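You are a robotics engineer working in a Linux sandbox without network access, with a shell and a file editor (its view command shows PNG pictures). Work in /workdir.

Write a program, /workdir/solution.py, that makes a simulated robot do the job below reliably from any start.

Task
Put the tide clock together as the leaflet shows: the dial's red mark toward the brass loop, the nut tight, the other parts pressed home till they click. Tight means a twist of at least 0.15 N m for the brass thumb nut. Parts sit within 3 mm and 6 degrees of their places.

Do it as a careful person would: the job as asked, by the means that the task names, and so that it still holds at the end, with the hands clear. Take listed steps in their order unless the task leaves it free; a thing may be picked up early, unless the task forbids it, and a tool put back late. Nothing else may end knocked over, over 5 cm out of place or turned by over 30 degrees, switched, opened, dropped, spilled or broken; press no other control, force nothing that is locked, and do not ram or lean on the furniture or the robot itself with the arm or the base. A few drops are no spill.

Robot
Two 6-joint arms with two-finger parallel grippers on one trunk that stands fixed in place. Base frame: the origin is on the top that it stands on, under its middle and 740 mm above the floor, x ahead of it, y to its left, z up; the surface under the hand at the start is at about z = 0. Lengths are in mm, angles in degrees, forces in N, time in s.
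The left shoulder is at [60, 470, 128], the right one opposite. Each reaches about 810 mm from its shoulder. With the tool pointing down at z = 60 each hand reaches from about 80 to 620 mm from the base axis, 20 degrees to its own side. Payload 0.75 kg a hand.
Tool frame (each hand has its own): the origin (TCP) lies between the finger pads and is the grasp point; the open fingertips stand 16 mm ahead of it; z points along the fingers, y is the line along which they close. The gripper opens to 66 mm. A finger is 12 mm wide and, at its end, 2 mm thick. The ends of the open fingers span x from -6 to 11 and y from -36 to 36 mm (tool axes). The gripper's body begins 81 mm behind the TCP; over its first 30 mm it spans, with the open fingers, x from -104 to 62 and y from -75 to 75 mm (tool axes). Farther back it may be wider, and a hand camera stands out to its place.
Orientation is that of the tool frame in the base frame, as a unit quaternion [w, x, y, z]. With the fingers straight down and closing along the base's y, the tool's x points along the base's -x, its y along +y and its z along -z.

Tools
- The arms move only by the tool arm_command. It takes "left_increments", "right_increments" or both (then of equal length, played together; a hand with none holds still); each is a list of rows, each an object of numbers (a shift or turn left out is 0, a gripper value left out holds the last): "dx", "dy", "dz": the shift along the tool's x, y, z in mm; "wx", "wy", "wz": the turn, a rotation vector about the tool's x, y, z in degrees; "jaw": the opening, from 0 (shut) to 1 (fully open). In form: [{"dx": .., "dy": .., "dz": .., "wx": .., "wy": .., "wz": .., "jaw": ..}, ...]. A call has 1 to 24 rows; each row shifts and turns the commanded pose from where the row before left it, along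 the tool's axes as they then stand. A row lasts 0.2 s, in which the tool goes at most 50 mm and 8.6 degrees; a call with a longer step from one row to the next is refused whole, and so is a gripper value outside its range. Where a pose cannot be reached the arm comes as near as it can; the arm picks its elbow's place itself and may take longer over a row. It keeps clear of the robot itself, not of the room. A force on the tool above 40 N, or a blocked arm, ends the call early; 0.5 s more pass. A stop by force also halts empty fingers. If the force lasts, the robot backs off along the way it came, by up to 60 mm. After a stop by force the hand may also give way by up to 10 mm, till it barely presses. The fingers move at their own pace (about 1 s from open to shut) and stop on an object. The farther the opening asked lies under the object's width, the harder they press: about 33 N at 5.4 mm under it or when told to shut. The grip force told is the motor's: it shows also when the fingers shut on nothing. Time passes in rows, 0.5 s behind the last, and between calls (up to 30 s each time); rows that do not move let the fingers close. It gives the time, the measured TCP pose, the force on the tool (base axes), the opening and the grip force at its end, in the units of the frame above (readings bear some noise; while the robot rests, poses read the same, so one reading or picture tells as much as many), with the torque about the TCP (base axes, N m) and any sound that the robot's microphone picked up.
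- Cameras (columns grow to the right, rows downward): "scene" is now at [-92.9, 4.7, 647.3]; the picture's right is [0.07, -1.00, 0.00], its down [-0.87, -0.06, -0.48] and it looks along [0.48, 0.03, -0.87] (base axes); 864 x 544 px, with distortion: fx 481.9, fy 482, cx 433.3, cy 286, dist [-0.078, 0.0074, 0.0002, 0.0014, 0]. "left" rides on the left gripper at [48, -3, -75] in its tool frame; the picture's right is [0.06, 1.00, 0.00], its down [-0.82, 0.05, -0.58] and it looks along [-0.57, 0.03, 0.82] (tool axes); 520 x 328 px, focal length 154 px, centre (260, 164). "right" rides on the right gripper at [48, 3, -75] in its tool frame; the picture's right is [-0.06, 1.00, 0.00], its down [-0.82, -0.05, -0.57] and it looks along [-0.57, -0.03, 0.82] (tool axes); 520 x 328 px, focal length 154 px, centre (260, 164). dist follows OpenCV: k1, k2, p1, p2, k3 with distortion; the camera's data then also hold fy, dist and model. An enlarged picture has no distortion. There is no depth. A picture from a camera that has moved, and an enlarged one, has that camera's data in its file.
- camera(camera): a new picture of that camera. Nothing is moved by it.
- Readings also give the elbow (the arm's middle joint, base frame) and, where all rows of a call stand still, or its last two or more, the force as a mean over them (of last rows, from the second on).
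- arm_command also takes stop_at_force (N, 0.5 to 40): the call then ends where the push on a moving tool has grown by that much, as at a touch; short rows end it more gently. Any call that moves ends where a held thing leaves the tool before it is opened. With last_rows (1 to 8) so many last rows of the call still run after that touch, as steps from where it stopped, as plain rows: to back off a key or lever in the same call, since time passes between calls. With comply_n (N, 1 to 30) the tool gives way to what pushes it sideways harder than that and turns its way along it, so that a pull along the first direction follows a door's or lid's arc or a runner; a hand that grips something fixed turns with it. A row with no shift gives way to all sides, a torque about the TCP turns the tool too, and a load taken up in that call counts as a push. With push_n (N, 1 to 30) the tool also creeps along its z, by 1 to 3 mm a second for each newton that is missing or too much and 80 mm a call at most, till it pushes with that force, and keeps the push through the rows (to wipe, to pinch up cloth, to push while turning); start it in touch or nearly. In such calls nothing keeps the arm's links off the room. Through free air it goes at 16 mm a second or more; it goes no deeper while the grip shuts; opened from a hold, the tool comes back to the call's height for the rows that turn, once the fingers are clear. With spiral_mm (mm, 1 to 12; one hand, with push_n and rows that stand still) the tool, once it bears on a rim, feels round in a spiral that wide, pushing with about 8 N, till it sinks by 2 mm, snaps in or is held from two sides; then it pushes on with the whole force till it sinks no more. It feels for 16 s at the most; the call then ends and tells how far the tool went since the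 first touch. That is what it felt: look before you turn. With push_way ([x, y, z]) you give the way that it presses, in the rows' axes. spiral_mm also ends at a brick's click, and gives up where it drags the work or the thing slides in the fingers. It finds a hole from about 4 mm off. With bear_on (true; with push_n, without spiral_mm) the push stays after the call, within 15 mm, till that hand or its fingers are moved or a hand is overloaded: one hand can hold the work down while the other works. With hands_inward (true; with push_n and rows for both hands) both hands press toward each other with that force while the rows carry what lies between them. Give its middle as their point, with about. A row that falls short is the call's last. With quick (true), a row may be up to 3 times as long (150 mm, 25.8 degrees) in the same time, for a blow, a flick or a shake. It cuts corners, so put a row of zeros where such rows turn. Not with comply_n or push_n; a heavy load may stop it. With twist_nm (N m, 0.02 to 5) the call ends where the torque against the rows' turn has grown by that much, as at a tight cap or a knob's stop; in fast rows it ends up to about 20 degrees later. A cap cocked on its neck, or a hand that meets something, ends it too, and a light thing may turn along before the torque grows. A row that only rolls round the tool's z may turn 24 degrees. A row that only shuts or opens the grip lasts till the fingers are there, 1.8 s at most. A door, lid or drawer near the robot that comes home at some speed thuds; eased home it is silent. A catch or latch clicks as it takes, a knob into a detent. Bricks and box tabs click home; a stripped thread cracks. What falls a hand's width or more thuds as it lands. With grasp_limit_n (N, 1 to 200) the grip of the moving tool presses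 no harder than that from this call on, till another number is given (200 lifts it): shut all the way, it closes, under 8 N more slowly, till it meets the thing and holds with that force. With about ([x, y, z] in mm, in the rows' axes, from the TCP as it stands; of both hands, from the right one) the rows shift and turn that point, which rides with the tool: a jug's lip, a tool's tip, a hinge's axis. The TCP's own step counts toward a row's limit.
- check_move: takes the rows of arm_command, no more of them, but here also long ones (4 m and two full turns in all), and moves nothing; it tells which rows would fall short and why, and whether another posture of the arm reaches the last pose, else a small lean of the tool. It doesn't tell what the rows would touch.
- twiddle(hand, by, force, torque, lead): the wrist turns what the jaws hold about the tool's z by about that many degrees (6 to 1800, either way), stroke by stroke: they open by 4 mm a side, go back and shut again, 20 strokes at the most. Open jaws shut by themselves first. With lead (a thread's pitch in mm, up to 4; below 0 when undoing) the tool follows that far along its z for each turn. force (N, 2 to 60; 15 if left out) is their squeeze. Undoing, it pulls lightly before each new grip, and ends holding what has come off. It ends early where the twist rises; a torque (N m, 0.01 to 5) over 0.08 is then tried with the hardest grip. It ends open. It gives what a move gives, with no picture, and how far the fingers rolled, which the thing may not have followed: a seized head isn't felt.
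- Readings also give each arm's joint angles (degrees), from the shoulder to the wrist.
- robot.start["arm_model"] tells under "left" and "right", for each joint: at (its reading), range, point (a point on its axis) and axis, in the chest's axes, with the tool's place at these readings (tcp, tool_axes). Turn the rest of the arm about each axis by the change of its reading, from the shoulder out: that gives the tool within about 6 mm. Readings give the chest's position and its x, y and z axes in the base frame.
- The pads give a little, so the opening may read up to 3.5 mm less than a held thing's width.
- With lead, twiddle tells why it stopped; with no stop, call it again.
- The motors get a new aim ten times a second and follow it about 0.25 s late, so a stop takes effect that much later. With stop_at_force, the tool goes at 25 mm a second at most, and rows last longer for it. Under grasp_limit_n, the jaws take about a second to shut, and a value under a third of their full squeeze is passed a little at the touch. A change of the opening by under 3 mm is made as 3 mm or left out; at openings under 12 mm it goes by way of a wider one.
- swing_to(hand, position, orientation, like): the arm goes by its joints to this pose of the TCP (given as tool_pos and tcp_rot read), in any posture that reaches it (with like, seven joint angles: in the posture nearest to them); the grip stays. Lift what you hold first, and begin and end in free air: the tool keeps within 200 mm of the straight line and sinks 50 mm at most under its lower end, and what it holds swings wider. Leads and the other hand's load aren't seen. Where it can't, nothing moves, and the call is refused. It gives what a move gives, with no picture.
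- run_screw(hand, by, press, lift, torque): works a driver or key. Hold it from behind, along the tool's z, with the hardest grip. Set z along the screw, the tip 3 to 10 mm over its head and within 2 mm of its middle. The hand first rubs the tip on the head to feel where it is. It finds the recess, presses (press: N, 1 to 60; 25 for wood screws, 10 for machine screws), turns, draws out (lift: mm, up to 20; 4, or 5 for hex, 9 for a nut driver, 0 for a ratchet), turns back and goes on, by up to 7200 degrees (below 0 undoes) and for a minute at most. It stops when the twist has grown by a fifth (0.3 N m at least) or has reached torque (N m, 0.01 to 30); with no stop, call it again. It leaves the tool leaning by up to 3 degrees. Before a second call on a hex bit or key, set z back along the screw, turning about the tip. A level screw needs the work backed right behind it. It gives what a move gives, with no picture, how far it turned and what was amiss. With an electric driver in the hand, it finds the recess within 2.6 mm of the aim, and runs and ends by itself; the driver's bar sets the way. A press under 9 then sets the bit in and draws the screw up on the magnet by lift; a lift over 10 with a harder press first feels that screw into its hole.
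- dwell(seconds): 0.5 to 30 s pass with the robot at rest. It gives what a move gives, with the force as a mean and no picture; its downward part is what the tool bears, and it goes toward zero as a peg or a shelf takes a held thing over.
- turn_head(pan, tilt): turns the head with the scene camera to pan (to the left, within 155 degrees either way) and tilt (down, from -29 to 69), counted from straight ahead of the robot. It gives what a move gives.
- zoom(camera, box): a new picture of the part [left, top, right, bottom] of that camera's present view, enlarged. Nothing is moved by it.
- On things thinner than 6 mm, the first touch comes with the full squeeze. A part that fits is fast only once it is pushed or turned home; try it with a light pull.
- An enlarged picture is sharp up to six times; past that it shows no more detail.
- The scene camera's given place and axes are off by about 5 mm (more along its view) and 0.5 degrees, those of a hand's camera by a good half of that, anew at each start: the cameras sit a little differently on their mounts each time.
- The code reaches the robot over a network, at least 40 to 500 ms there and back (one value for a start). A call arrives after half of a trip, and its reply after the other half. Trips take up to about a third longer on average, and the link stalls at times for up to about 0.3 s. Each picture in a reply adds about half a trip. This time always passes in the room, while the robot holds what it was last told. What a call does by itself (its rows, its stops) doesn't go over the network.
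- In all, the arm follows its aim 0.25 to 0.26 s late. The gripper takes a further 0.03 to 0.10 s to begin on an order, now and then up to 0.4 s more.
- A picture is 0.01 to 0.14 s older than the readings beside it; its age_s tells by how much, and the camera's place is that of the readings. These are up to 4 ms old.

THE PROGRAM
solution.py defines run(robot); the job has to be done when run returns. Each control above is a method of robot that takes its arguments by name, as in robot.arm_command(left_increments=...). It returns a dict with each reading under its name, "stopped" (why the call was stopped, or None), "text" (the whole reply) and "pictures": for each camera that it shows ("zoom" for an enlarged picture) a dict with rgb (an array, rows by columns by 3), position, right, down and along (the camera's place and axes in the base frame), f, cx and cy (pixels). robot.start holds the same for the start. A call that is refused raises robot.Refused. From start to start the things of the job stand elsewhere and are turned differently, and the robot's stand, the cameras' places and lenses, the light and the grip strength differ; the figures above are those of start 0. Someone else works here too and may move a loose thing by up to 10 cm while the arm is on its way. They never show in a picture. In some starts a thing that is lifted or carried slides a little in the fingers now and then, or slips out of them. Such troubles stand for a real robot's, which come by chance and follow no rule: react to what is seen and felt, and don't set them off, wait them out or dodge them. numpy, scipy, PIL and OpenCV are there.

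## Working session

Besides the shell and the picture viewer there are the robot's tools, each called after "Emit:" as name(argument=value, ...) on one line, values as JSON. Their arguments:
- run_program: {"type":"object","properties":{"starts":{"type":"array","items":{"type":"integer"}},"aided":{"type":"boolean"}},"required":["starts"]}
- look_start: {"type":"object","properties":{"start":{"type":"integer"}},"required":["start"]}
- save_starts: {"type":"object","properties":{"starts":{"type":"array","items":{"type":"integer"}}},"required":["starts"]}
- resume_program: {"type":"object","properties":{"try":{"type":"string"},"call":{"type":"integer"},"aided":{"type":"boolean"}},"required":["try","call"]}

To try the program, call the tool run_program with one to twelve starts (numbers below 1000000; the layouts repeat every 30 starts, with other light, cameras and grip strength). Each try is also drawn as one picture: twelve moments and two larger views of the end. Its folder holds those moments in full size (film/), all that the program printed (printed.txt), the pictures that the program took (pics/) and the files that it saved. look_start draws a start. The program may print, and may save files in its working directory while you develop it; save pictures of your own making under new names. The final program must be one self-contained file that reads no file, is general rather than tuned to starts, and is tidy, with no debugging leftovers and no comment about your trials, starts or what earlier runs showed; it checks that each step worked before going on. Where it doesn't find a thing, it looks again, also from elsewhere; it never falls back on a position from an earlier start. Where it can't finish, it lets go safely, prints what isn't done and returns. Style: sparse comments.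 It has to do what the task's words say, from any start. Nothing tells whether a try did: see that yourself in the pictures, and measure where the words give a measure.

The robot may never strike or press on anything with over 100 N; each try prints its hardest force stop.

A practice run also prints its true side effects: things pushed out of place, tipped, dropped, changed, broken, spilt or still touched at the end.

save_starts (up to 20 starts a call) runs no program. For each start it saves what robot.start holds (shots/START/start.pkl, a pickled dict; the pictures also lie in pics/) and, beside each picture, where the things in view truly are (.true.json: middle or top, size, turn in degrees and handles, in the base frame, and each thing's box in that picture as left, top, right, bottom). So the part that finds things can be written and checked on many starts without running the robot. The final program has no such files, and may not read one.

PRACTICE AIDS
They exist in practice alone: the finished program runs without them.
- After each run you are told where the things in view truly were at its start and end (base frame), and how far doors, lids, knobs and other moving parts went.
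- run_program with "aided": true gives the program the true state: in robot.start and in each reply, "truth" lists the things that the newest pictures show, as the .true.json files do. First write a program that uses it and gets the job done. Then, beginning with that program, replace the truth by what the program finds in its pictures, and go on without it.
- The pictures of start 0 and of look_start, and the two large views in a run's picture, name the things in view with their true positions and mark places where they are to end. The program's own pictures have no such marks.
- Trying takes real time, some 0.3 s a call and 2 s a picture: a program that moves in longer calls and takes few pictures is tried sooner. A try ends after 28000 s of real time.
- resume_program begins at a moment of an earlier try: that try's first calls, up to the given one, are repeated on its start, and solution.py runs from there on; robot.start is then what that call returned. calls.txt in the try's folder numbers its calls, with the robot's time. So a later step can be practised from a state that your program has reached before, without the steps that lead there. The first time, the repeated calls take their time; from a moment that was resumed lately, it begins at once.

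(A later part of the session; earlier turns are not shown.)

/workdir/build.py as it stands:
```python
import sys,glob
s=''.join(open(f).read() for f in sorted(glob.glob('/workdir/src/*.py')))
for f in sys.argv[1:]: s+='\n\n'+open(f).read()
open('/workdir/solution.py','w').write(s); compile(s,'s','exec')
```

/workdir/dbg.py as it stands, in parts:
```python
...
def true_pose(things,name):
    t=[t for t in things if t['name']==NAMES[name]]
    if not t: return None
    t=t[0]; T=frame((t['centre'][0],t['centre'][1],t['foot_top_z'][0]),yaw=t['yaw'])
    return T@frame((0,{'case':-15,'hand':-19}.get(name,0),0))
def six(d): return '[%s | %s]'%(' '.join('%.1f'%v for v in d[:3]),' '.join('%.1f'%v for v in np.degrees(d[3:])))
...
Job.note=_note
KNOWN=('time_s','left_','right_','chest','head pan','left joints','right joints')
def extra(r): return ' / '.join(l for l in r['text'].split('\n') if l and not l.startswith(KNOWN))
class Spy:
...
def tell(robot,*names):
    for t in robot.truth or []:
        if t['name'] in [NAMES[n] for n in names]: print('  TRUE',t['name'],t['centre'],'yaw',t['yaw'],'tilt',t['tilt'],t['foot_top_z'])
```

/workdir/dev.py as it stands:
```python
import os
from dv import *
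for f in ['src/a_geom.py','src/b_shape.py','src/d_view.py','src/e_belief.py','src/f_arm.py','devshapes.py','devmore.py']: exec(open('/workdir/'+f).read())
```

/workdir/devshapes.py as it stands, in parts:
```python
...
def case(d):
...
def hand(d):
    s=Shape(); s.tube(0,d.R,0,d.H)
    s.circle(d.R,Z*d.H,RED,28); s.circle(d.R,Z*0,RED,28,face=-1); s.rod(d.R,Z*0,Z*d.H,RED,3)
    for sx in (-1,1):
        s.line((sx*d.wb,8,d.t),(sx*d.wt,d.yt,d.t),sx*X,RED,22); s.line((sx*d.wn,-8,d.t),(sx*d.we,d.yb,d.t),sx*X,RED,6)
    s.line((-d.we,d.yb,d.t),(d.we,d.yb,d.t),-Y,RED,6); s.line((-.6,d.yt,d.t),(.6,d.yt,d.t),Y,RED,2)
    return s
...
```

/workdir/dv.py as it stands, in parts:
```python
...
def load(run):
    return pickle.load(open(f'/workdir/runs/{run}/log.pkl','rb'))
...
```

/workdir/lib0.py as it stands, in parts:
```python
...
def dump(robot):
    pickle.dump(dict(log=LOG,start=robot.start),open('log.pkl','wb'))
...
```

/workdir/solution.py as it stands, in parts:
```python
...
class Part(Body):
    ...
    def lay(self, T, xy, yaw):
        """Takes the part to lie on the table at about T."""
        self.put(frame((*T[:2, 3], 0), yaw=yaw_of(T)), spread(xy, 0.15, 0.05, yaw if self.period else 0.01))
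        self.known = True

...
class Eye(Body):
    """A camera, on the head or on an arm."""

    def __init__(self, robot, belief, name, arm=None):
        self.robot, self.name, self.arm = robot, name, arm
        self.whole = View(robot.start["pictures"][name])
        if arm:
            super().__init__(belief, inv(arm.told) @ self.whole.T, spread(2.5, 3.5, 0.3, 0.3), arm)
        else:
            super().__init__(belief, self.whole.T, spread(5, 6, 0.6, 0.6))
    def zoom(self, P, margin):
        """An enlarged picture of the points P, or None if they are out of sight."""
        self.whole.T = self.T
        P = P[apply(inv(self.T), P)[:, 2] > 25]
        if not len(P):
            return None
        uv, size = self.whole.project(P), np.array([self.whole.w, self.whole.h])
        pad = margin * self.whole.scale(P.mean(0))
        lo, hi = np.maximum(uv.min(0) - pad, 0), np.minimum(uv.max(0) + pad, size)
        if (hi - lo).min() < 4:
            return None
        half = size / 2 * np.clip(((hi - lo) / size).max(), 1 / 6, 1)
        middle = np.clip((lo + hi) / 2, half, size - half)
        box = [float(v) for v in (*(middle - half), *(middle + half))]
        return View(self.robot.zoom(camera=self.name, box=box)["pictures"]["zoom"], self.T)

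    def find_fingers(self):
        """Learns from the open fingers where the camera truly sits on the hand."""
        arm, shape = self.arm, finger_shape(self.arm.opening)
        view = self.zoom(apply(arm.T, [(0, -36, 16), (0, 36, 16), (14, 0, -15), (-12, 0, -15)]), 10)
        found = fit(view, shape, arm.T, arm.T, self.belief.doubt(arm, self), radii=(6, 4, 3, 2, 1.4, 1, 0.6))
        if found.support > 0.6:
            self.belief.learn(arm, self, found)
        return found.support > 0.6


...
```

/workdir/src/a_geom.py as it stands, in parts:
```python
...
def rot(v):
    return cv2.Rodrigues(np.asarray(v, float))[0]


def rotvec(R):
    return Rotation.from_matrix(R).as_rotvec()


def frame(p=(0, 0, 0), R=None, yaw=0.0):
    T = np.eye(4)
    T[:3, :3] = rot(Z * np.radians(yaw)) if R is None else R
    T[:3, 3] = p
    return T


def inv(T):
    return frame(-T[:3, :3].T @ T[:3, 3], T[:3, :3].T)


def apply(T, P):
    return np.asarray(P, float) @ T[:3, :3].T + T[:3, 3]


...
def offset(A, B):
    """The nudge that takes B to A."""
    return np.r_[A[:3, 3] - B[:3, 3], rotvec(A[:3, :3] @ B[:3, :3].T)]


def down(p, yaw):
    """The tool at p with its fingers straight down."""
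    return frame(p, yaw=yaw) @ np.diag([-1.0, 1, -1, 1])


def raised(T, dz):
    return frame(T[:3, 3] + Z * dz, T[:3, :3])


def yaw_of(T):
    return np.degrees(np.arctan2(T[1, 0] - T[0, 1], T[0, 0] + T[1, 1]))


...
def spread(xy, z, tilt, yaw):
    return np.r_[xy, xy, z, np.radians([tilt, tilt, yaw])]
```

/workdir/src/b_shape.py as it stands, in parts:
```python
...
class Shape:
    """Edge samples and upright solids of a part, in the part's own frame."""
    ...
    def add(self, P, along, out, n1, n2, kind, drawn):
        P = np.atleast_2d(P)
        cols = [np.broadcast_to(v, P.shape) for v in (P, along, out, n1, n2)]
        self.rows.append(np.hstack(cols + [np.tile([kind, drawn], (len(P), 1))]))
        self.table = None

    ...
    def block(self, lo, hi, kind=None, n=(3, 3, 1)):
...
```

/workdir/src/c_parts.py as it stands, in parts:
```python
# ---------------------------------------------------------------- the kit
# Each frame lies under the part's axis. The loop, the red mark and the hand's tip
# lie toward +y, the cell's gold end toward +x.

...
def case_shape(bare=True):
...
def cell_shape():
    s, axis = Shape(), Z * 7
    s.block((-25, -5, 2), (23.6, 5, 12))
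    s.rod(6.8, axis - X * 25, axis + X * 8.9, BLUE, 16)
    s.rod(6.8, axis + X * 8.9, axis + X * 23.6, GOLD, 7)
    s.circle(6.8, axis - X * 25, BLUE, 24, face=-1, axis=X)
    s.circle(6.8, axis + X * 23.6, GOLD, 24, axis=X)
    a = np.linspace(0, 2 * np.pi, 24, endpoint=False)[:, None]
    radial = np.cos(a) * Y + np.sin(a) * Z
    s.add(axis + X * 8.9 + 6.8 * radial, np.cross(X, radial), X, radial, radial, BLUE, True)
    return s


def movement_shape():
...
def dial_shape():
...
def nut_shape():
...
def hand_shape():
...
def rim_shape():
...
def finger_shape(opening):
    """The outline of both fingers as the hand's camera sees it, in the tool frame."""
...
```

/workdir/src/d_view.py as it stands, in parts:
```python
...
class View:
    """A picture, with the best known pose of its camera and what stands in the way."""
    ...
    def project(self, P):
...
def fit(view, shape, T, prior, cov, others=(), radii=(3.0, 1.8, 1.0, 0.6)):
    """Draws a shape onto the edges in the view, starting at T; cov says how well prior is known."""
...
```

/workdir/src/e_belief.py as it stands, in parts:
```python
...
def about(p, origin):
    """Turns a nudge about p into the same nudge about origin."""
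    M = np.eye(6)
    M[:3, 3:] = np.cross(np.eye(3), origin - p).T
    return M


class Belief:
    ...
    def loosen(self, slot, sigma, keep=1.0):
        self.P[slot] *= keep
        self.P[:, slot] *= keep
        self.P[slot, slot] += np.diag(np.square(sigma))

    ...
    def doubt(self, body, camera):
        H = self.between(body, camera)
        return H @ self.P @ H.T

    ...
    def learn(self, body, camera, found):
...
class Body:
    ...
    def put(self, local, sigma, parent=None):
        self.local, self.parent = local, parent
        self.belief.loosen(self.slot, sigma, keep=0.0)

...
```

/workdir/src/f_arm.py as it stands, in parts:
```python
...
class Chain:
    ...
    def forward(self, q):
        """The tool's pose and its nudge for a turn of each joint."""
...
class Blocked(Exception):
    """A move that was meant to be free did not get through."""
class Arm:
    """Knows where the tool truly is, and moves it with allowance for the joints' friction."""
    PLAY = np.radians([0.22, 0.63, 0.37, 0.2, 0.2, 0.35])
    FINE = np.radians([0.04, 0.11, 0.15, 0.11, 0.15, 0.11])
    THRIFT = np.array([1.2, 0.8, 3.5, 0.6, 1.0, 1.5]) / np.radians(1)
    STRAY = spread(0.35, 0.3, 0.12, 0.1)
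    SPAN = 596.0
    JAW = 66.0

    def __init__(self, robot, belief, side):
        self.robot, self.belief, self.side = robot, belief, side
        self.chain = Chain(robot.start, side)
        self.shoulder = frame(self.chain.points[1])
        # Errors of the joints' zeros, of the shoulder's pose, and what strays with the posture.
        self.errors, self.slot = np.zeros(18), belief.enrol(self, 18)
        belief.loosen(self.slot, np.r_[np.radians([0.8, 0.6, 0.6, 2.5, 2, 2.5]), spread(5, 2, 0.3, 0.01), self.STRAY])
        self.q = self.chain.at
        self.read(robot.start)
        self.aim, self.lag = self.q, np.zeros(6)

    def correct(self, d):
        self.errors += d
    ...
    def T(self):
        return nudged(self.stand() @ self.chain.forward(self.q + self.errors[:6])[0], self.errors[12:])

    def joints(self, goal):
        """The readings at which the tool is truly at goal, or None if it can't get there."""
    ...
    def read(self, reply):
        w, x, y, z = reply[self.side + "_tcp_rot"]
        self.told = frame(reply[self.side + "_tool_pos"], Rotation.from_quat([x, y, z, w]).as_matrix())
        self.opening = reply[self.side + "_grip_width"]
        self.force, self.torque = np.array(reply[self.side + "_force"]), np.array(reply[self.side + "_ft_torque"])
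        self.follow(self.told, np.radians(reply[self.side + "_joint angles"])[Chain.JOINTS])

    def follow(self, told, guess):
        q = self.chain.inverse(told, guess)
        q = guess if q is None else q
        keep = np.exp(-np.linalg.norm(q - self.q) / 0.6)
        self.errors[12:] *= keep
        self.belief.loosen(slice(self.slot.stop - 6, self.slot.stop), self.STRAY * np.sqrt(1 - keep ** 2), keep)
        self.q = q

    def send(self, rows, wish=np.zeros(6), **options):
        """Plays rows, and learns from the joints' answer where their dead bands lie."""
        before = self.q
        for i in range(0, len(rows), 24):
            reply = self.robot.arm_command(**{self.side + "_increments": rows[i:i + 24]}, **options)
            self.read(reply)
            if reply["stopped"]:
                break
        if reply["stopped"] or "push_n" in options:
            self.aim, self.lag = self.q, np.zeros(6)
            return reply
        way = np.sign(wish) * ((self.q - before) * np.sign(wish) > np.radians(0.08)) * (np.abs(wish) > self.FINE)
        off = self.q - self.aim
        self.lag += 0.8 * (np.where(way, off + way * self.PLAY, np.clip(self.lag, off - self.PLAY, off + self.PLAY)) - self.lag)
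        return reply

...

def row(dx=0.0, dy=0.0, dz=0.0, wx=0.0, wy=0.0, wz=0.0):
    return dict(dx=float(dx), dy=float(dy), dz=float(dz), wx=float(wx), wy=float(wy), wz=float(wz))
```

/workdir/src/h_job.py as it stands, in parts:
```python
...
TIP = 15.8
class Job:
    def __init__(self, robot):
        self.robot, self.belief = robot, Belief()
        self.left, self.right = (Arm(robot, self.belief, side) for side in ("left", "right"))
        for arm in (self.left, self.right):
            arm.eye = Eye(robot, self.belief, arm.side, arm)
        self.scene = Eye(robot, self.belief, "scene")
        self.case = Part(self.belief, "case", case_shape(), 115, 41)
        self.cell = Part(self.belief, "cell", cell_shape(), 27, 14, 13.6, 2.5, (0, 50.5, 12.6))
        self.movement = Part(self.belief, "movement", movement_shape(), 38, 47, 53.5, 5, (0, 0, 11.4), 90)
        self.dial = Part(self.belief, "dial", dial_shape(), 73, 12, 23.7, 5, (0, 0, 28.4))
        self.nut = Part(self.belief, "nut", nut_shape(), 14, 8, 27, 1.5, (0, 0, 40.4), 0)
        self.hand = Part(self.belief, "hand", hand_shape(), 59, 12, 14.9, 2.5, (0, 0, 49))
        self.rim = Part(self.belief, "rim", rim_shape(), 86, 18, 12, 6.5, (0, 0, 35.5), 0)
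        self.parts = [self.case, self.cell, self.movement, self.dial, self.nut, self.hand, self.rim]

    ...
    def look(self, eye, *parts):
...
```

```bash
cd /workdir; cut -c1-200 runs/015_start0/printed.txt | grep -v "stops so far" | head -130
```

```text
40 True 4 [-0.5 0.2 -0.5 | 0.6 0.1 -0.0] [ 1.1 -1.   0.8]
37 True 6 [-0.5 0.3 -0.3 | 0.0 0.2 -0.0] [ 0.7 -0.7  0.1]
34 True 15 [-0.6 0.5 -0.9 | -0.5 0.1 0.1] [ 0.9 -1.7 -1.1]
31 True 1 [0.2 -0.2 0.0 | -0.4 -0.1 -0.0] [ 0.2 -0.6  1.6]
29 [-0.6 -0.1 -0.5 | -0.3 0.2 0.1] [-0.5  0.1  0.9]
27 [-0.0 -0.3 0.1 | -0.3 0.1 -0.0] [ 0.  -0.9  1.3]
25 [-1.0 1.2 -0.4 | 0.1 0.3 -0.0] [-0.9  0.9  1. ]
23 [-0.7 0.7 -1.1 | 0.2 0.3 -0.0] [0.3 0.9 1.3]
21 [-0.3 0.3 0.0 | 0.1 0.3 -0.0] [-0.4  0.2  0.1]
19 [0.3 -0.4 0.3 | -0.1 0.2 -0.0] [ 0.1 -0.5  1.7]
17 [-0.7 1.0 -0.9 | 0.5 0.6 0.1] [0.6 0.8 1.9]
15 [-0.1 0.1 1.0 | 0.2 0.4 -0.0] [-0.2  0.   0.7]
13 [0.3 -0.4 2.3 | 0.1 0.5 -0.0] [-1.5  2.3  7.3]
[0, 0.5, 0, 0, 0, 0] e [-0.07  1.1   0.61 -0.01 -0.52  0.01] tau [ 0.49 -3.52 -1.12  0.19  0.66  0.01] F [-3.   2.   9.8] [290.4 149.6  15.3]
[0, 1, 0, 0, 0, 0] e [-0.06  1.61  0.6  -0.01 -0.52  0.01] tau [ 0.07 -6.22 -2.32  0.03  0.97 -0.02] F [-2.9  3.8 17.1] [290.4 149.6  15.3]
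[0, 1.5, 0, 0, 0, 0] e [-0.06  2.1   0.59 -0.01 -0.5   0.01] tau [-0.17 -7.22 -2.77 -0.08  1.09  0.03] F [-2.8  4.5 19.8] [290.4 149.6  15.2]
[0, 1.5, 0.5, 0, 0, 0] e [-0.07  2.09  1.11 -0.01 -0.51  0.01] tau [ 0.15 -8.14 -3.67  0.07  0.93  0.  ] F [-2.7  3.1 22. ] [290.4 149.6  15.2]
[0, 1.5, 1, 0, 0, 0] e [-0.06  2.1   1.6  -0.01 -0.51  0.01] tau [  0.04 -10.23  -5.86  -0.02   0.33  -0.02] F [-0.7  0.9 26.4] [290.4 149.6  15.2]
[0, 1.5, 1.5, 0, 0, 0] e [-0.03  2.23  1.88 -0.12 -0.18  0.1 ] tau [  0.21 -10.86  -6.83   0.14  -0.08   0.03] F [-0.1 -0.9 27.4] [290.3 149.6  15.2]
[0, 2, 1.5, 0, 0, 0] e [-0.03  2.73  1.87 -0.11 -0.16  0.1 ] tau [  0.24 -12.62  -7.22   0.06   0.4   -0.03] F [-1.3  0.9 32.6] [290.3 149.6  15.2]
[0, 2, 1.5, 0, 1, 0] e [-0.03  2.73  1.88 -0.11  0.83  0.1 ] tau [ -0.37 -10.42  -7.59  -0.09  -0.94   0.02] F [ 2.9 -2.5 24.8] [290.3 149.6  15.2]
[0, 2, 1.5, 0, -1, 0] e [-0.04  2.73  1.87 -0.11 -1.18  0.09] tau [ -0.16 -12.91  -5.32  -0.02   1.72   0.01] F [-4.5  6.9 35.2] [290.3 149.6  15.2]
[0, 2, 1.5, 0, 0, 0] e [-0.03  2.74  1.87 -0.11 -0.18  0.1 ] tau [ -0.08 -12.26  -6.98  -0.01   0.38   0.01] F [-0.8  1.4 31.6] [290.3 149.6  15.2]
[0, 2, 1.5, 1, 0, 0] e [ 0.14  2.73  1.86  0.49 -0.17 -0.07] tau [ -0.8  -12.07  -6.99  -0.39   0.25  -0.05] F [ 1.   2.3 30.9] [290.3 149.7  15.2]
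[0, 2, 1.5, -1, 0, 0] e [-0.29  2.73  1.88 -0.51 -0.17 -0.04] tau [  0.54 -12.93  -7.69   0.38   0.18   0.15] F [-1.8 -0.5 33. ] [290.2 149.5  15.2]
[0.6, 2, 1.5, 0, 0, 0] e [ 0.39  2.73  1.88  0.29 -0.17  0.06] tau [ -0.1  -11.88  -6.84  -0.17   0.23  -0.06] F [-0.5  1.4 30.3] [290.3 149.5  15.2]
[-0.6, 2, 1.5, 0, 0, 0] e [-0.54  2.74  1.87 -0.32 -0.18  0.2 ] tau [  0.84 -11.41  -7.44   0.33  -0.31  -0.03] F [-0.8 -2.4 28.4] [290.3 149.7  15.2]
[0, 2, 1.5, 0, 0, 2] e [ 0.06  2.73  1.87 -0.32 -0.17  0.22] tau [ -0.02 -10.23  -5.96  -0.02   0.11  -0.05] F [-0.5  1.  25.9] [290.3 149.6  15.2]
[0, 2, 1.5, 0, 0, -2] e [ 0.02  2.7   1.93 -0.21 -0.29 -0.4 ] tau [ -0.46 -11.64  -6.83  -0.11   0.25   0.09] F [ 0.3  1.2 29.9] [290.3 149.7  15.2]
[0, 1, 1, 0, 0, 0] e [-0.08  1.7   1.44 -0.01 -0.28  0.  ] tau [ 0.17 -7.37 -4.71  0.07 -0.11 -0.02] F [ 0.1 -0.8 18.5] [290.3 149.6  15.2]
[0, 0, 0, 0, 0, 0] e [-0.1   0.65  0.54  0.09 -0.42 -0.08] tau [ 0.47 -3.71 -1.41  0.17  0.64 -0.01] F [-2.5  1.5 10.4] [290.4 149.6  15.3]
40 True 3 [0.3 0.3 -0.9 | 0.5 0.1 0.1] [-0.1  0.5 -0.4]
37 True 2 [-0.0 -0.2 0.4 | 0.5 0.0 0.1] [-0.4 -0.4  1.1]
34 False 16 [0.1 0.1 1.4 | 0.1 -0.2 -0.0] [ 2.8 -5.8 -1.3]
31 True 7 [-0.1 0.1 -0.9 | 0.2 -0.0 0.1] [ 0.4 -1.5 -1.2]
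29 [0.4 -0.6 1.3 | 0.1 -0.2 0.1] [-0.6  1.4  0.5]
27 [0.7 -0.7 2.6 | -0.2 -0.3 0.1] [ 0.5 -1.1  0.7]
25 [0.4 -0.1 1.2 | 0.2 -0.2 0.1] [-0.2 -0.1  1.3]
23 [-0.1 0.5 -0.6 | 0.5 -0.1 0.1] [ 0.5  2.3 -0.2]
21 [0.0 0.2 -0.8 | 0.6 0.0 0.1] [-0.6  3.2  0.6]
19 [0.1 0.5 -1.2 | 0.8 0.1 0.1] [-3.1  6.1 -0.5]
17 [0.8 -2.6 1.4 | 0.1 -0.1 0.1] [ 0.6 -0.8  1. ]
15 [0.2 0.5 1.4 | 1.1 0.2 0.1] [-1.2  2.3  0.8]
13 [0.3 0.1 1.9 | 0.9 0.1 0.1] [-1.9  5.3  3.8]
11 [0.3 0.0 3.9 | 0.9 0.1 0.1] [-2.9  3.8  7.7]
[0, 0.5, 0, 0, 0, 0] e [ 0.03  0.88  0.66  0.49 -0.76 -0.14] tau [-0.32 -5.82 -2.2  -0.15  0.88  0.02] F [-1.   3.6 11.8] [280.3 -20.   14.9]
[0, 1, 0, 0, 0, 0] e [ 0.02  1.39  0.63  0.49 -0.75 -0.15] tau [ 0.15 -6.79 -1.48  0.    1.91 -0.01] F [-4.1  8.5 14.6] [280.3 -20.   14.9]
[0, 1.5, 0, 0, 0, 0] e [ 0.02  1.65  1.09  0.52 -1.22 -0.16] tau [-0.13 -9.21 -2.84 -0.05  1.94  0.01] F [-3.4  8.1 19.2] [280.4 -20.1  14.9]
[0, 1.5, 0.5, 0, 0, 0] e [ 0.02  1.68  1.54  0.52 -1.19 -0.15] tau [-0.75 -9.91 -4.14 -0.34  1.15  0.01] F [-0.6  4.7 19.7] [280.4 -20.   14.9]
[0, 1.5, 1, 0, 0, 0] e [ 0.09  1.69  2.01  0.36 -1.15 -0.04] tau [ -0.45 -11.34  -5.19  -0.21   0.9   -0.03] F [-0.5  3.3 22.1] [280.4 -20.   14.9]
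[0, 1.5, 1.5, 0, 0, 0] e [ 0.06  1.84  2.24  0.39 -0.86 -0.08] tau [ -0.01 -12.07  -6.23  -0.01   0.29   0.04] F [-0.2  0.3 22.8] [280.3 -20.   14.9]
[0, 2, 1.5, 0, 0, 0] e [ 0.06  2.32  2.24  0.38 -0.85 -0.19] tau [ -0.32 -13.38  -6.67  -0.12   0.49   0.04] F [-0.2  1.7 25.4] [280.3 -20.   14.8]
[0, 2, 1.5, 0, 1, 0] e [ 0.05  2.33  2.25  0.39  0.13 -0.2 ] tau [ -0.49 -12.66  -7.81  -0.17  -0.92   0.02] F [ 2.8 -4.1 22.5] [280.3 -20.   14.9]
[0, 2, 1.5, 0, -1, 0] e [ 0.06  2.32  2.25  0.39 -1.86 -0.2 ] tau [ -0.01 -13.91  -5.43  -0.02   1.85  -0.02] F [-3.4  7.7 27.8] [280.3 -20.   14.8]
[0, 2, 1.5, 0, 0, 0] e [ 0.13  2.36  2.17  0.22 -0.79 -0.19] tau [ -0.33 -12.98  -6.34  -0.18   0.61  -0.01] F [-0.3  2.2 24.8] [280.4 -19.9  14.8]
[0, 2, 1.5, 1, 0, 0] e [ 0.3   2.36  2.18  0.79 -0.79 -0.15] tau [ -1.2  -12.69  -6.01  -0.49   0.71  -0.01] F [ 0.8  3.7 24.3] [280.5 -19.9  14.8]
[0, 2, 1.5, -1, 0, 0] e [-0.17  2.28  2.33 -0.02 -0.94 -0.11] tau [  0.9  -12.45  -6.34   0.27   0.3    0.01] F [-2.   0.3 23.4] [280.2 -20.1  14.9]
[0.6, 2, 1.5, 0, 0, 0] e [ 0.53  2.42  2.08  0.75 -0.68 -0.2 ] tau [ -1.04 -12.65  -7.01  -0.51  -0.18  -0.03] F [ 2.4 -0.5 23.3] [280.3 -20.   14.9]
[-0.6, 2, 1.5, 0, 0, 0] e [-0.61  2.44  2.04  0.58 -0.65 -0.09] tau [  0.21 -10.95  -5.17   0.01   0.59  -0.03] F [-1.5  2.5 20.9] [280.3 -20.   14.9]
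[0, 2, 1.5, 0, 0, 2] e [-0.01  2.4   2.13  0.57 -0.69  0.06] tau [ -0.1  -11.26  -5.16  -0.14   0.73  -0.08] F [-1.2  3.5 21.6] [280.3 -20.1  14.9]
[0, 2, 1.5, 0, 0, -2] e [ 0.02  2.54  1.86  0.53 -0.46 -0.66] tau [ -0.57 -11.8   -5.62  -0.2    0.6    0.1 ] F [-0.4  3.  22.5] [280.3 -19.9  14.9]
[0, 1, 1, 0, 0, 0] e [ 0.01  1.51  1.42  0.52 -0.49  0.07] tau [-0.12 -8.39 -4.01 -0.11  0.42 -0.05] F [-0.5  1.9 16. ] [280.3 -20.   14.9]
[0, 0, 0, 0, 0, 0] e [ 0.07  0.32  0.77  0.4  -0.88  0.17] tau [-0.22 -3.84 -0.35 -0.08  1.55  0.04] F [-2.7  6.8  8.8] [280.4 -20.   14.9]
40 True 5 [0.0 0.6 -0.2 | -0.1 -0.1 -0.0] [-0.6 -0.3  0.7]
37 True 4 [-0.3 0.4 0.5 | -0.1 0.5 -0.0] [ 0.  -0.9 -1.1]
34 False 16 [1.4 -1.0 2.9 | -0.5 0.1 -0.3] [ 2.1 -0.8 -0.5]
31 True 15 [-0.5 -0.2 -0.8 | 0.3 0.3 -0.2] [-0.6  0.   0.3]
29 [-0.1 -0.3 -0.5 | 0.2 0.4 -0.0] [-1.1 -0.8  0.7]
27 [0.3 0.8 0.7 | 0.5 0.6 -0.0] [-0.7  0.7 -0.1]
25 [-1.2 -1.0 0.1 | 0.3 1.1 0.3] [0.2 0.5 0.4]
23 [1.6 0.2 1.6 | 0.7 0.5 -0.1] [-0.4  0.   0.6]
21 [-0.5 0.0 0.3 | 0.9 1.3 -0.0] [1.  1.2 0.1]
19 [1.9 -1.7 2.5 | -0.6 -0.5 0.1] [ 1.9 -1.5 -0.8]
17 [0.3 0.1 -1.1 | 0.4 0.1 0.2] [ 0.5 -1.4  8.8]
[0, 0.5, 0, 0, 0, 0] e [-0.2   1.02  0.44 -0.88  0.31  0.5 ] tau [-0.28 -3.53 -2.06 -0.22  1.04 -0.02] F [-3.4  3.2 19.8] [250.3 380.1  15.8]
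[0, 1, 0, 0, 0, 0] e [-0.15  1.36  0.57 -0.97  0.12  0.63] tau [ 0.06 -4.35 -2.87  0.04  0.87  0.02] F [-4.1  1.5 22.8] [250.3 380.   15.7]
[0, 1.5, 0, 0, 0, 0] e [-0.14  1.78  0.65 -1.01  0.    0.67] tau [ 0.2  -5.43 -3.    0.14  1.52  0.01] F [-7.   2.2 29.7] [250.3 380.   15.7]
[0, 1.5, 0.5, 0, 0, 0] e [-0.13  1.79  1.14 -1.01  0.01  0.67] tau [ 0.05 -5.79 -4.82  0.09  0.49  0.01] F [-2.4  0.8 28.5] [250.3 380.   15.7]
[0, 1.5, 1, 0, 0, 0] e [-0.15  1.75  1.65 -1.01  0.03  0.66] tau [-0.14 -7.11 -6.64 -0.09  0.25 -0.  ] F [-0.4  0.9 34.3] [250.3 380.   15.6]
[0, 1.5, 1.5, 0, 0, 0] e [-0.47  1.88  2.13 -1.18 -0.04  0.35] tau [ 0.08 -0.01 -0.01  0.14 -0.07  0.06] F [-0.3 -0.6 -0.3] [249.5 378.6  16. ]
[0, 2, 1.5, 0, 0, 0] e [-0.38  2.45  2.08 -1.13  0.05  0.51] tau [ 0.15 -1.04 -1.13  0.07 -0.08 -0.03] F [ 0.1 -0.7  4.7] [249.7 378.9  16. ]
[0, 2, 1.5, 0, 1, 0] e [-0.3   2.45  2.14 -1.03  0.38  0.75] tau [-0.12 -0.54 -0.86 -0.04 -0.29  0.01] F [1.2 0.  1.6] [248.3 380.2  16.3]
[0, 2, 1.5, 0, -1, 0] e [-0.37  2.4   2.14 -0.88 -1.6   0.46] tau [ 0.29 -2.36  1.17  0.08  2.53 -0.04] F [-10.6   3.7  18.4] [248.3 380.4  16.1]
[0, 2, 1.5, 0, 0, 0] e [-0.11  2.36  2.18 -1.23 -0.66  0.97] tau [ 0.1  -2.51 -0.68  0.13  1.2   0.04] F [-5.4  1.8 15.1] [248.3 380.4  16.1]
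[0, 2, 1.5, 1, 0, 0] e [ 0.07  2.35  2.2  -0.59 -0.72  0.93] tau [-0.4  -2.34 -0.63 -0.42  1.23 -0.07] F [-3.8  4.3 14.6] [248.2 380.2  16.1]
[0, 2, 1.5, -1, 0, 0] e [-0.25  2.37  2.2  -2.07 -0.71  0.82] tau [ 0.89 -1.81 -0.06  0.79  1.14  0.1 ] F [-7.  -1.9 11.6] [248.3 380.3  16.2]
[0.6, 2, 1.5, 0, 0, 0] e [ 0.14  2.28  2.25 -0.77 -0.74  0.63] tau [-0.19 -2.43  0.38 -0.13  1.84  0.02] F [-7.6  4.5 16.4] [248.4 380.3  16.1]
[-0.6, 2, 1.5, 0, 0, 0] e [-0.72  2.37  2.17 -1.24 -0.66  0.85] tau [ 0.49 -2.33  0.11  0.31  1.59 -0.01] F [-7.9  1.2 15.3] [248.3 380.4  16.1]
[0, 2, 1.5, 0, 0, 2] e [-0.21  2.33  2.22 -1.1  -0.69  0.91] tau [ 0.03 -2.52 -0.74 -0.09  1.32 -0.06] F [-4.9  2.5 15.8] [248.4 380.3  16.1]
[0, 2, 1.5, 0, 0, -2] e [-0.15  2.35  2.2  -1.2  -0.67  0.55] tau [ 0.07 -2.01 -0.16  0.08  1.3   0.07] F [-5.5  1.9 13.2] [248.4 380.3  16.1]
[0, 1, 1, 0, 0, 0] e [-0.22  1.35  1.74 -1.09  0.1   1.  ] tau [-0.02  0.23  0.34 -0.02  0.11  0.01] F [-0.3  0.2 -0.7] [251.1 379.1  16.2]
[0, 0, 0, 0, 0, 0] e [-0.3   1.28  1.45 -0.85  0.31  0.28] tau [ 0.04  0.29  0.57 -0.03  0.21 -0.06] F [-0.8  0.5 -0.8] [258.1 376.   22.4]
```

```bash
cd /workdir
cat > x3.py <<'E'
from dev import *
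import json
N=dict(case='tide clock case',dial='tide dial',cell='clock cell',movement='clock movement',nut='brass thumb nut',hand='red clock hand',rim='blue clock rim',cradle='cell cradle')
for s in range(20):
    th=json.load(open(f'shots/{s}/pics/000_scene.true.json')); th=th['things'] if isinstance(th,dict) else th
    D={t['name']:t for t in th}; out='%2d '%s
    for k,n in N.items():
        if n not in D: out+=' %-22s'%'-'; continue
        t=D[n]; T=frame((*t['centre'][:2],0),yaw=t['yaw'])@frame((0,{'case':-15,'hand':-19}.get(k,0),0)); p=T[:2,3]
        out+=' %s %4.0f,%4.0f L%3.0f R%3.0f'%(k[:2],*p,np.hypot(*(p-(60,470))),np.hypot(*(p-(60,-470)))) if k in('case','rim','hand','cell') else ' %s %4.0f,%4.0f L%3.0f'%(k[:2],*p,np.hypot(*(p-(60,470))))
    print(out)
st=pickle.load(open('shots/0/start.pkl','rb')); print(st['arm_model']['left']['range']); print([k for k in st])
E
python3 x3.py
```

```text
 0  ca  356,  63 L503 R610 di  378, 294 L363 ce  201,  32 L460 R521 mo  200, 293 L226 nu  216, 166 L342 ha  101,-187 L658 R286 ri  376,-156 L701 R445 cr  205, -65 L554
 1  ca  382,  27 L547 R593 di  421, 236 L430 ce  212,  41 L455 R533 mo  204, 126 L373 nu   82, 247 L224 ha  142,-171 L647 R310 ri  397,-216 L764 R422 cr  255,-115 L617
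 2  ca  396, 102 L498 R663 di  505, 340 L464 ce  180, 126 L364 R608 mo  181,  -7 L492 nu  144, 243 L242 ha  152,-200 L677 R285 ri  396,-141 L697 R470 cr  255,-115 L617
 3  ca  333,  87 L471 R620 di  380, 390 L330 ce  119, 189 L287 R662 mo  286, 242 L321 nu   99,  -3 L475 ha  167,-190 L669 R299 ri  341,-163 L693 R416 cr  205, -65 L554
 4  ca  329, 146 L421 R672 di  261, 505 L204 ce  276, 358 L243 R856 mo  350, 347 L315 nu  111, 271 L205 ha  123,  50 L424 R524 ri  343,-116 L651 R453 -                     
 5  ca  319,  34 L507 R567 di  267, 319 L256 ce  197,-196 L680 R306 mo  146,  48 L431 nu   46, 143 L327 ha  110,-159 L631 R315 ri  353,-208 L739 R393 cr  205,-115 L603
 6  ca  387,  28 L550 R596 di  338, 226 L370 ce  194,-143 L627 R353 mo  229,  -8 L507 nu  134, 253 L229 ha  246,-224 L718 R308 ri  402,-194 L747 R439 cr  255,-115 L617
 7  ca  346,  86 L479 R625 di  335, 306 L320 ce  158,  34 L447 R513 mo  131, 199 L280 nu   81, 105 L366 ha   85, -80 L551 R390 ri  374,-148 L693 R450 cr  205, -65 L554
 8  ca  320, 169 L398 R690 di  386, 442 L327 ce  150, 229 L257 R705 mo  230, 402 L183 nu   35, 288 L184 ha   81, 149 L322 R619 ri  335, -96 L629 R464 -                     
 9  ca  369, 139 L453 R682 di  373, 387 L324 ce  162,  47 L435 R527 mo  157, 256 L235 nu  228,  74 L430 ha  143, -57 L534 R421 ri  403,-111 L675 R497 cr  255, -15 L523
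10  ca  397,  15 L566 R591 di  389, 299 L371 ce  211, -35 L527 R460 mo  235,  68 L438 nu  229, 187 L330 ha  272,-206 L708 R339 ri  403,-197 L750 R438 cr  255,-115 L617
11  ca  391,  23 L556 R594 di  431, 212 L452 ce  179,  33 L453 R517 mo  275, 302 L273 nu  165, 156 L331 ha  142,-202 L677 R280 ri  415,-202 L760 R445 cr  255,-115 L617
12  ca  375,  23 L547 R585 di  440, 243 L443 ce  108,-168 L640 R306 mo  142, 172 L309 nu  279, 269 L297 ha  130, -17 L492 R459 ri  399,-199 L750 R434 cr  255,-115 L617
13  ca  333, 101 L459 R633 di  300, 341 L272 ce  219,-199 L688 R314 mo  115, 320 L160 nu  155,  41 L439 ha  139, 185 L295 R660 ri  344,-154 L686 R425 cr  205, -65 L554
14  ca  392,  18 L561 R590 di  348, 351 L312 ce  314, 162 L399 R681 mo  234, -23 L523 nu  177, 352 L166 ha  167,-214 L693 R277 ri  416,-184 L745 R457 cr  255,-115 L617
15  ca  330,  92 L465 R624 di  358, 368 L315 ce  169,  19 L464 R501 mo   88, 313 L159 nu  134, 114 L364 ha  114, -69 L541 R405 ri  369,-135 L679 R456 cr  205, -65 L554
16  ca  400,  52 L539 R623 di  313, 339 L285 ce  116,-181 L653 R294 mo  244, 119 L396 nu  173, 185 L307 ha  199,  17 L474 R506 ri  384,-188 L733 R430 cr  255,-115 L617
17  ca  391,  39 L543 R607 di  430, 244 L434 ce  183, -93 L576 R397 mo  267, 246 L305 nu  257,  96 L423 ha  181,-171 L652 R323 ri  403,-176 L731 R452 cr  255,-115 L617
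18  ca  353,  82 L486 R625 di  420, 270 L412 ce  197, -95 L581 R399 mo  192, 171 L327 nu  444, 386 L393 ha  149,  53 L427 R530 ri  394,-115 L674 R487 cr  255, -65 L569
19  ca  398,  11 L570 R588 di  334, 196 L387 ce  220, -47 L541 R452 mo  252,  31 L479 nu  316, 345 L285 ha  122, -44 L517 R431 ri  416,-189 L749 R454 cr  255,-115 L617
[[-175.0, 175.0], [-104.0, 70.0], [0.0, 0.0], [2.0, 178.0], [-175.0, 175.0], [-105.0, 126.0], [-175.0, 175.0]]
['stopped', 'text', 'time_s', 'left_tool_pos', 'left_tcp_rot', 'left_force', 'left_ft_torque', 'left_grip_width', 'left_grasp_force', 'left_joint angles', 'left_elbow', 'right_tool_pos', 'right_tcp_rot', 'right_force', 'right_ft_torque', 'right_grip_width', 'right_grasp_force', 'right_joint angles', 'right_elbow', 'chest position', 'chest axes', 'head pan, tilt', 'pictures', 'arm_model']
```

```bash
cd /workdir; python3 - <<'E'
s=open('src/f_arm.py').read()
a=s.index('    def send(self'); b=s.index('def row(dx')
new='''    def send(self, rows, **options):
        for i in range(0, len(rows), 24):
            reply = self.robot.arm_command(**{self.side + "_increments": rows[i:i + 24]}, **options)
            self.read(reply)
            if reply["stopped"]:
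                break
        if reply["stopped"] or "push_n" in options:
            self.restart()
        return reply

    def restart(self):
        """After a call that moved the commanded pose by itself."""
        self.aim, self.lag = self.q, np.zeros(6)

    def rows(self, path):
        """Rows along a list of commanded poses, rounded as the robot rounds them."""
        T, rows = self.chain.forward(self.aim)[0], []
        for goal in path:
            step = inv(T) @ goal
            shift, turn = np.round(step[:3, 3], 1), np.round(np.degrees(rotvec(step[:3, :3])), 2)
            rows.append(row(*shift, *turn))
            T = T @ frame(shift, rot(np.radians(turn)))
        return rows, T

    def path(self, start, wish, pace):
        """Poses from the joint angles start on, in an arc round the shoulder."""
        hub = self.shoulder[:3, 3]
        a, b = (self.chain.forward(q)[0][:3, 3] - hub for q in (start, start + wish))
        turn = np.degrees(np.abs(wish[[1, 2, 4]].sum()) + np.abs(wish[[0, 3, 5]]).sum())
        n = int(np.ceil(max(1.2 * np.linalg.norm(b - a) / pace, turn / 8, 1)))
        ends = np.array([(np.hypot(*p[:2]), np.arctan2(p[1], p[0]), p[2]) for p in (a, b)])
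        poses = []
        for s in np.linspace(0, 1, n + 1):
            r, angle, z = (1 - s) * ends[0] + s * ends[1]
            poses.append(frame(hub + (r * np.cos(angle), r * np.sin(angle), z), self.chain.forward(start + s * wish)[0][:3, :3]))
        return poses

    def glide(self, wish, pace=35.0, load=0.0):
        """Turns the joints by wish, first through their dead bands; load is a push downward on top of that."""
        before = self.q
        start = self.q - self.lag + self.PLAY * np.tanh(wish / self.FINE)
        start -= self.chain.forward(self.q)[1][2] * load / self.STIFFNESS
        path = self.path(start, wish, pace)
        rows, end = self.rows(path)
        self.aim = start + wish + np.linalg.lstsq(self.chain.forward(start + wish)[1], offset(end, path[-1]), rcond=None)[0]
        if self.send(rows + [row()])["stopped"]:
            raise Blocked(f"the {self.side} arm was stopped on its way")
        if not load and self.force[2] < 4:
            way = np.sign(wish) * ((self.q - before) * np.sign(wish) > np.radians(0.08)) * (np.abs(wish) > self.FINE)
            off = self.q - self.aim
            self.lag += 0.8 * (np.where(way, off + way * self.PLAY, np.clip(self.lag, off - self.PLAY, off + self.PLAY)) - self.lag)

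    def go(self, goal, pace=35.0):
        q = self.joints(goal)
        if q is None:
            raise Blocked(f"the {self.side} arm can't reach its goal")
        self.glide(q - self.q, pace)

    def jaws(self, opening):
        return self.send([dict(jaw=float(np.clip(opening / self.JAW, 0, 1)))])

    def step(self, goal, tip=np.eye(4), load=0.0):
        """One small move that brings tip, a pose that rides on the tool, toward goal."""
        here = self.T @ tip
        miss = offset(goal, here)
        far = np.linalg.norm(miss[3:]) > np.radians(1.5) or np.linalg.norm(miss[:3]) > 5
        scale = spread(0.5, 1.0, 0.5 if far else 1.5, 0.5)
        A = about(self.T[:3, 3], here[:3, 3]) @ self.chain.forward(self.q)[1] / scale[:, None]
        thrift = np.diag((self.THRIFT * (0.2 if far else 1)) ** 2)
        self.glide(np.linalg.solve(A.T @ A + thrift, A.T @ (miss / scale)), 10.0, load)

    def settle(self, goal, tip=np.eye(4), within=0.5, height=1.2):
        for n in range(16):
            miss = offset(goal, self.T @ tip)
            if np.hypot(*miss[:2]) < within + 0.03 * n and abs(miss[2]) < height and np.linalg.norm(miss[3:]) < np.radians(1.5):
                return True
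            self.step(goal, tip)
        return False


'''
s=s[:a]+new+s[b:]
s=s.replace("    STRAY =","    STIFFNESS = np.array([3.0, 4.1, 4.1, 0.8, 1.3, 0.5]) * 1000 / np.radians(1)\n    STRAY =")
s=s.replace("        self.aim, self.lag = self.q, np.zeros(6)\n\n    def correct","        self.restart()\n\n    def correct")
s=s.replace('''        self.follow(self.told, np.rad''','''        self.clicks += reply["text"].lower().count("click")
        self.follow(self.told, np.rad''')
s=s.replace("        self.q = self.chain.at\n","        self.q, self.clicks = self.chain.at, 0\n")
s=s.replace("SPAN = 596.0","SPAN = 598.0")
open('src/f_arm.py','w').write(s)

s=open('src/c_parts.py').read()
s=s.replace("# Each frame lies under the part's axis. The loop, the red mark and the hand's tip\n# lie toward +y, the cell's gold end toward +x.","# Each frame lies under the part's axis, the cell's on it. The loop, the red mark and the\n# hand's tip lie toward +y, the cell's gold end toward +x.")
s=s.replace("s, axis = Shape(), Z * 7\n    s.block((-25, -5, 2), (23.6, 5, 12))","s, axis = Shape(), np.zeros(3)\n    s.block((-25, -5, -5), (23.6, 5, 5))")
open('src/c_parts.py','w').write(s)
E
cat > src/g_eye.py <<'E'


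# ---------------------------------------------------------------- looking

class Part(Body):
    """A part of the clock.

    pinch: where the fingertips hold it; width: across them; period: the turn that maps it onto
    itself (0 if round); seat: its place in the case; entry: how far over that it can first catch.
    """

    def __init__(self, belief, name, shape, radius, height, width, pinch, period, seat=(0, 0, 0), entry=0.0, foot=0.0):
        super().__init__(belief, frame(), spread(1, 1, 1, 1))
        self.name, self.shape, self.radius, self.height, self.foot = name, shape, radius, height, foot
        self.width, self.pinch, self.period, self.seat, self.entry = width, pinch, period, frame(seat), entry
        self.known = False

    def lay(self, T, xy, yaw):
        """Takes the part to lie on the table at about T."""
        self.put(frame((*T[:2, 3], self.foot), yaw=yaw_of(T)), spread(xy, 0.15, 0.05, yaw if self.period else 0.01))
        self.known = True

    def hull(self):
        a = np.linspace(0, 2 * np.pi, 16, endpoint=False)
        return apply(self.T, [(self.radius * np.cos(t), self.radius * np.sin(t), z - self.foot)
                              for t in a for z in (0, self.height)])


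class Eye(Body):
    """A camera, on the head or on an arm."""

    def __init__(self, robot, belief, name, arm=None):
        self.robot, self.name, self.arm = robot, name, arm
        self.whole = View(robot.start["pictures"][name])
        if arm:
            super().__init__(belief, inv(arm.told) @ self.whole.T, spread(2.5, 3.5, 0.3, 0.3), arm)
        else:
            super().__init__(belief, self.whole.T, spread(5, 6, 0.6, 0.6))

    def zoom(self, P, margin):
        """An enlarged picture of the points P, or None if they are out of sight."""
        self.whole.T = self.T
        P = P[apply(inv(self.T), P)[:, 2] > 25]
        if not len(P):
            return None
        uv, size = self.whole.project(P), np.array([self.whole.w, self.whole.h])
        pad = margin * self.whole.scale(P.mean(0))
        lo, hi = np.maximum(uv.min(0) - pad, 0), np.minimum(uv.max(0) + pad, size)
        if (hi - lo).min() < 4:
            return None
        half = size / 2 * np.clip(((hi - lo) / size).max(), 1 / 6, 1)
        middle = np.clip((lo + hi) / 2, half, size - half)
        box = [float(v) for v in (*(middle - half), *(middle + half))]
        return View(self.robot.zoom(camera=self.name, box=box)["pictures"]["zoom"], self.T)

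    def find_fingers(self):
        """Learns from the open fingers where the camera truly sits on the hand."""
        arm, shape = self.arm, finger_shape(self.arm.opening)
        view = self.zoom(apply(arm.T, [(0, -36, 16), (0, 36, 16), (14, 0, -15), (-12, 0, -15)]), 10)
        found = fit(view, shape, arm.T, arm.T, self.belief.doubt(arm, self), radii=(6, 4, 3, 2, 1.4, 1, 0.6))
        if found.support > 0.6:
            self.belief.learn(arm, self, found)
        return found.support > 0.6
E
python3 - <<'E'
s=open('/workdir/src/h_job.py').read()
a=s.index('        self.case = Part'); b=s.index('        self.parts = [')
s=s[:a]+'''        self.case = Part(self.belief, "case", case_shape(), 115, 41, 10.6, (0, 79.7, 18), 360)
        self.cell = Part(self.belief, "cell", cell_shape(), 27, 14, 13.6, (0, 0, -4), 360, (0, 50.5, 19.6), 15, 7)
        self.movement = Part(self.belief, "movement", movement_shape(), 38, 47, 53.5, (0, 0, 5), 90, (0, 0, 11.4), 7)
        self.dial = Part(self.belief, "dial", dial_shape(), 73, 12, 23.7, (0, 0, 5), 360, (0, 0, 28.4), 30)
        self.nut = Part(self.belief, "nut", nut_shape(), 14, 8, 27, (0, 0, 1.5), 0, (0, 0, 40.4), 18)
        self.hand = Part(self.belief, "hand", hand_shape(), 59, 12, 14.9, (0, 0, 3), 360, (0, 0, 49), 9)
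        self.rim = Part(self.belief, "rim", rim_shape(), 86, 18, 12, (0, 80, 7), 0, (0, 0, 35.5), 6)
'''+s[b:]
open('/workdir/src/h_job.py','w').write(s)
s=open('/workdir/dbg.py').read()
s=s.replace("KNOWN=('time_s'","KNOWN=('stops so far','time_s'")
s+='''
def save(J,tag):
    nm={id(m):i for i,m in enumerate(J.belief.members)}
    st=[{k:(('ref',nm[id(v)]) if id(v) in nm else v) for k,v in m.__dict__.items() if k not in('robot','belief','chain','whole','shape')} for m in J.belief.members]
    pickle.dump((J.robot.start,J.belief.P,st,J.robot.n),open('ck_%s.pkl'%tag,'wb')); print('CHECKPOINT',tag,'call',J.robot.n)
def restore(robot,path,keep=('errors','q','aim','lag','told','opening','force','torque','clicks','local','parent','known')):
    start,P,st,n=pickle.load(open(path,'rb')); robot=Spy(robot); robot.start=start; robot.n=n; J=Job(robot); J.belief.P=P
    for m,d in zip(J.belief.members,st):
        for k,v in d.items():
            if k in keep: setattr(m,k,J.belief.members[v[1]] if isinstance(v,tuple) and v[:1]==('ref',) else v)
    return robot,J,J.left,J.right
'''
open('/workdir/dbg.py','w').write(s)
E
cat > e9.py <<'E'
def refind(J,p):
    J.robot.camera(camera='scene'); T=true_pose(J.robot.truth,p.name)
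    if T is not None and np.hypot(*(T-p.T)[:2,3])>8: print('MOVED',p.name); p.lay(T,3,3); return True
def begin(robot):
    robot=Spy(robot); J=Job(robot); L,R=J.left,J.right
    for p in J.parts: p.lay(true_pose(robot.start['truth'],p.name),3,3)
    for a in (L,R): print('fingers',a.eye.find_fingers(),a.eye.local[:3,3])
    R.go(down((200,-300,280),0)); L.go(down((260,360,280),0))
    for p in (J.case,J.dial,J.rim): J.look(J.scene,p)
    c=J.case.T[:3,3]
    for yaw,d in ((0,(-20,30,130)),(-120,(-30,20,110)),(80,(-10,10,105))):
        L.go(down(c+d,yaw)); J.look(L.eye,J.case)
    print(np.degrees(L.errors[:6]))
    return robot,J,L,R
def state(L,part,goal,tag): print(tag,'miss',six(offset(part.T,goal)),'F',L.force,'w',L.opening)
def grip(part,yaw,lean=0,x=3.0):
    return frame(yaw=yaw)@down(np.add(part.pinch,Z*5*abs(np.sin(np.radians(lean)))),0)@frame(R=rot(Y*np.radians(lean)))@frame((-x,0,-TIP))
def pick(J,L,part,G):
    for k in range(2):
        L.go(raised(L.T,max(0,105-L.T[2,3]))); g=part.T@G; L.go(raised(g,105-g[2,3])); L.go(raised(g,55))
        if J.look(L.eye,part) or not refind(J,part): break
    L.jaws(min(66,part.width+16)); L.go(raised(part.T@G,18)); J.look(L.eye,part)
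    L.go(raised(part.T@G,5),10); L.step(raised(part.T@G,2)); ok=L.settle(part.T@G,within=0.7); print('at grip',ok,six(offset(L.T,part.T@G)),L.force)
    r=L.jaws(0); print('grip',L.opening,r[L.side+'_grasp_force'],six(offset(L.T,part.T@G)))
    g=inv(L.T)@part.T; g[1,3]=inv(G)[1,3]; part.put(g,spread(1,1,2,2 if part.period else .01),L)
    L.go(raised(L.T,25),10); J.look(L.eye,part); print('in hand',six(offset(part.local,inv(G))))
    L.go(raised(L.T,100-L.T[2,3]))
def over(J,L,part,goal,hs):
    for h in hs:
        L.go(raised(goal(),h)@inv(part.local),20); J.look(L.eye,J.case); J.belief.loosen(part.slot,spread(.3,.3,.4,.4)); J.look(L.eye,part)
def insert(J,L,part,goal,loads=(5,10,15,20,25)):
    n=J.robot.n; print(L.settle(raised(goal(),part.entry+2),part.local),J.robot.n-n); state(L,part,goal(),'hover')
    stuck=0; c=L.clicks
    for i in range(30):
        h=offset(part.T,goal())[2]; L.step(raised(goal(),h-2.5),part.local); state(L,part,goal(),'down')
        stuck=stuck+1 if L.force[2]>4 and h-offset(part.T,goal())[2]<.5 else 0
        if stuck>=2 or L.clicks>c: break
    J.look(L.eye,part); tell(J.robot,part.name,'case')
    for f in loads:
        L.step(raised(part.T,-1),part.local,f); state(L,part,goal(),'load %d'%f)
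        if L.clicks>c: break
    J.look(L.eye,part); tell(J.robot,part.name,'case')
def release(J,L,part):
    L.glide(np.zeros(6)); state(L,part,part.T,'relaxed')
    T=part.T; L.jaws(min(66,part.width+6)); part.put(inv(J.case.T)@T,spread(1,1,2,2),J.case)
    L.go(raised(L.T,15),5);L.go(raised(L.T,40),20); L.jaws(66); J.look(L.eye,J.case,part); tell(J.robot,part.name,'case'); print('seat',six(offset(part.local,part.seat)))
def run(robot):
    robot,J,L,R=begin(robot)
    part=J.cell; pick(J,L,part,grip(part,0)); tell(robot,'cell')
    goal=lambda:J.case.T@part.seat@frame(R=rot(X*np.radians(-10)))
    over(J,L,part,goal,(55,24)); save(J,'cell')
    insert(J,L,part,goal); release(J,L,part)
    part=J.movement; pick(J,L,part,grip(part,-90)); tell(robot,'movement')
    goal=lambda:J.case.T@part.seat@frame(yaw=90)
    over(J,L,part,goal,(55,18)); save(J,'movement')
    insert(J,L,part,goal); release(J,L,part); save(J,'movement_done')
E
python3 - <<'E'
import numpy as np,cv2
# lean check: the tool's body must lean toward the case's middle (-y of the case)
R=cv2.Rodrigues(np.array([np.radians(-10),0,0]))[0]; print(R@[0,0,1])
E
sed -i 's/rot(X\*np.radians(-10))/rot(X*np.radians(10))/' e9.py; python3 build.py dbg.py e9.py
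```

```text
[0.         0.17364818 0.98480775]
```

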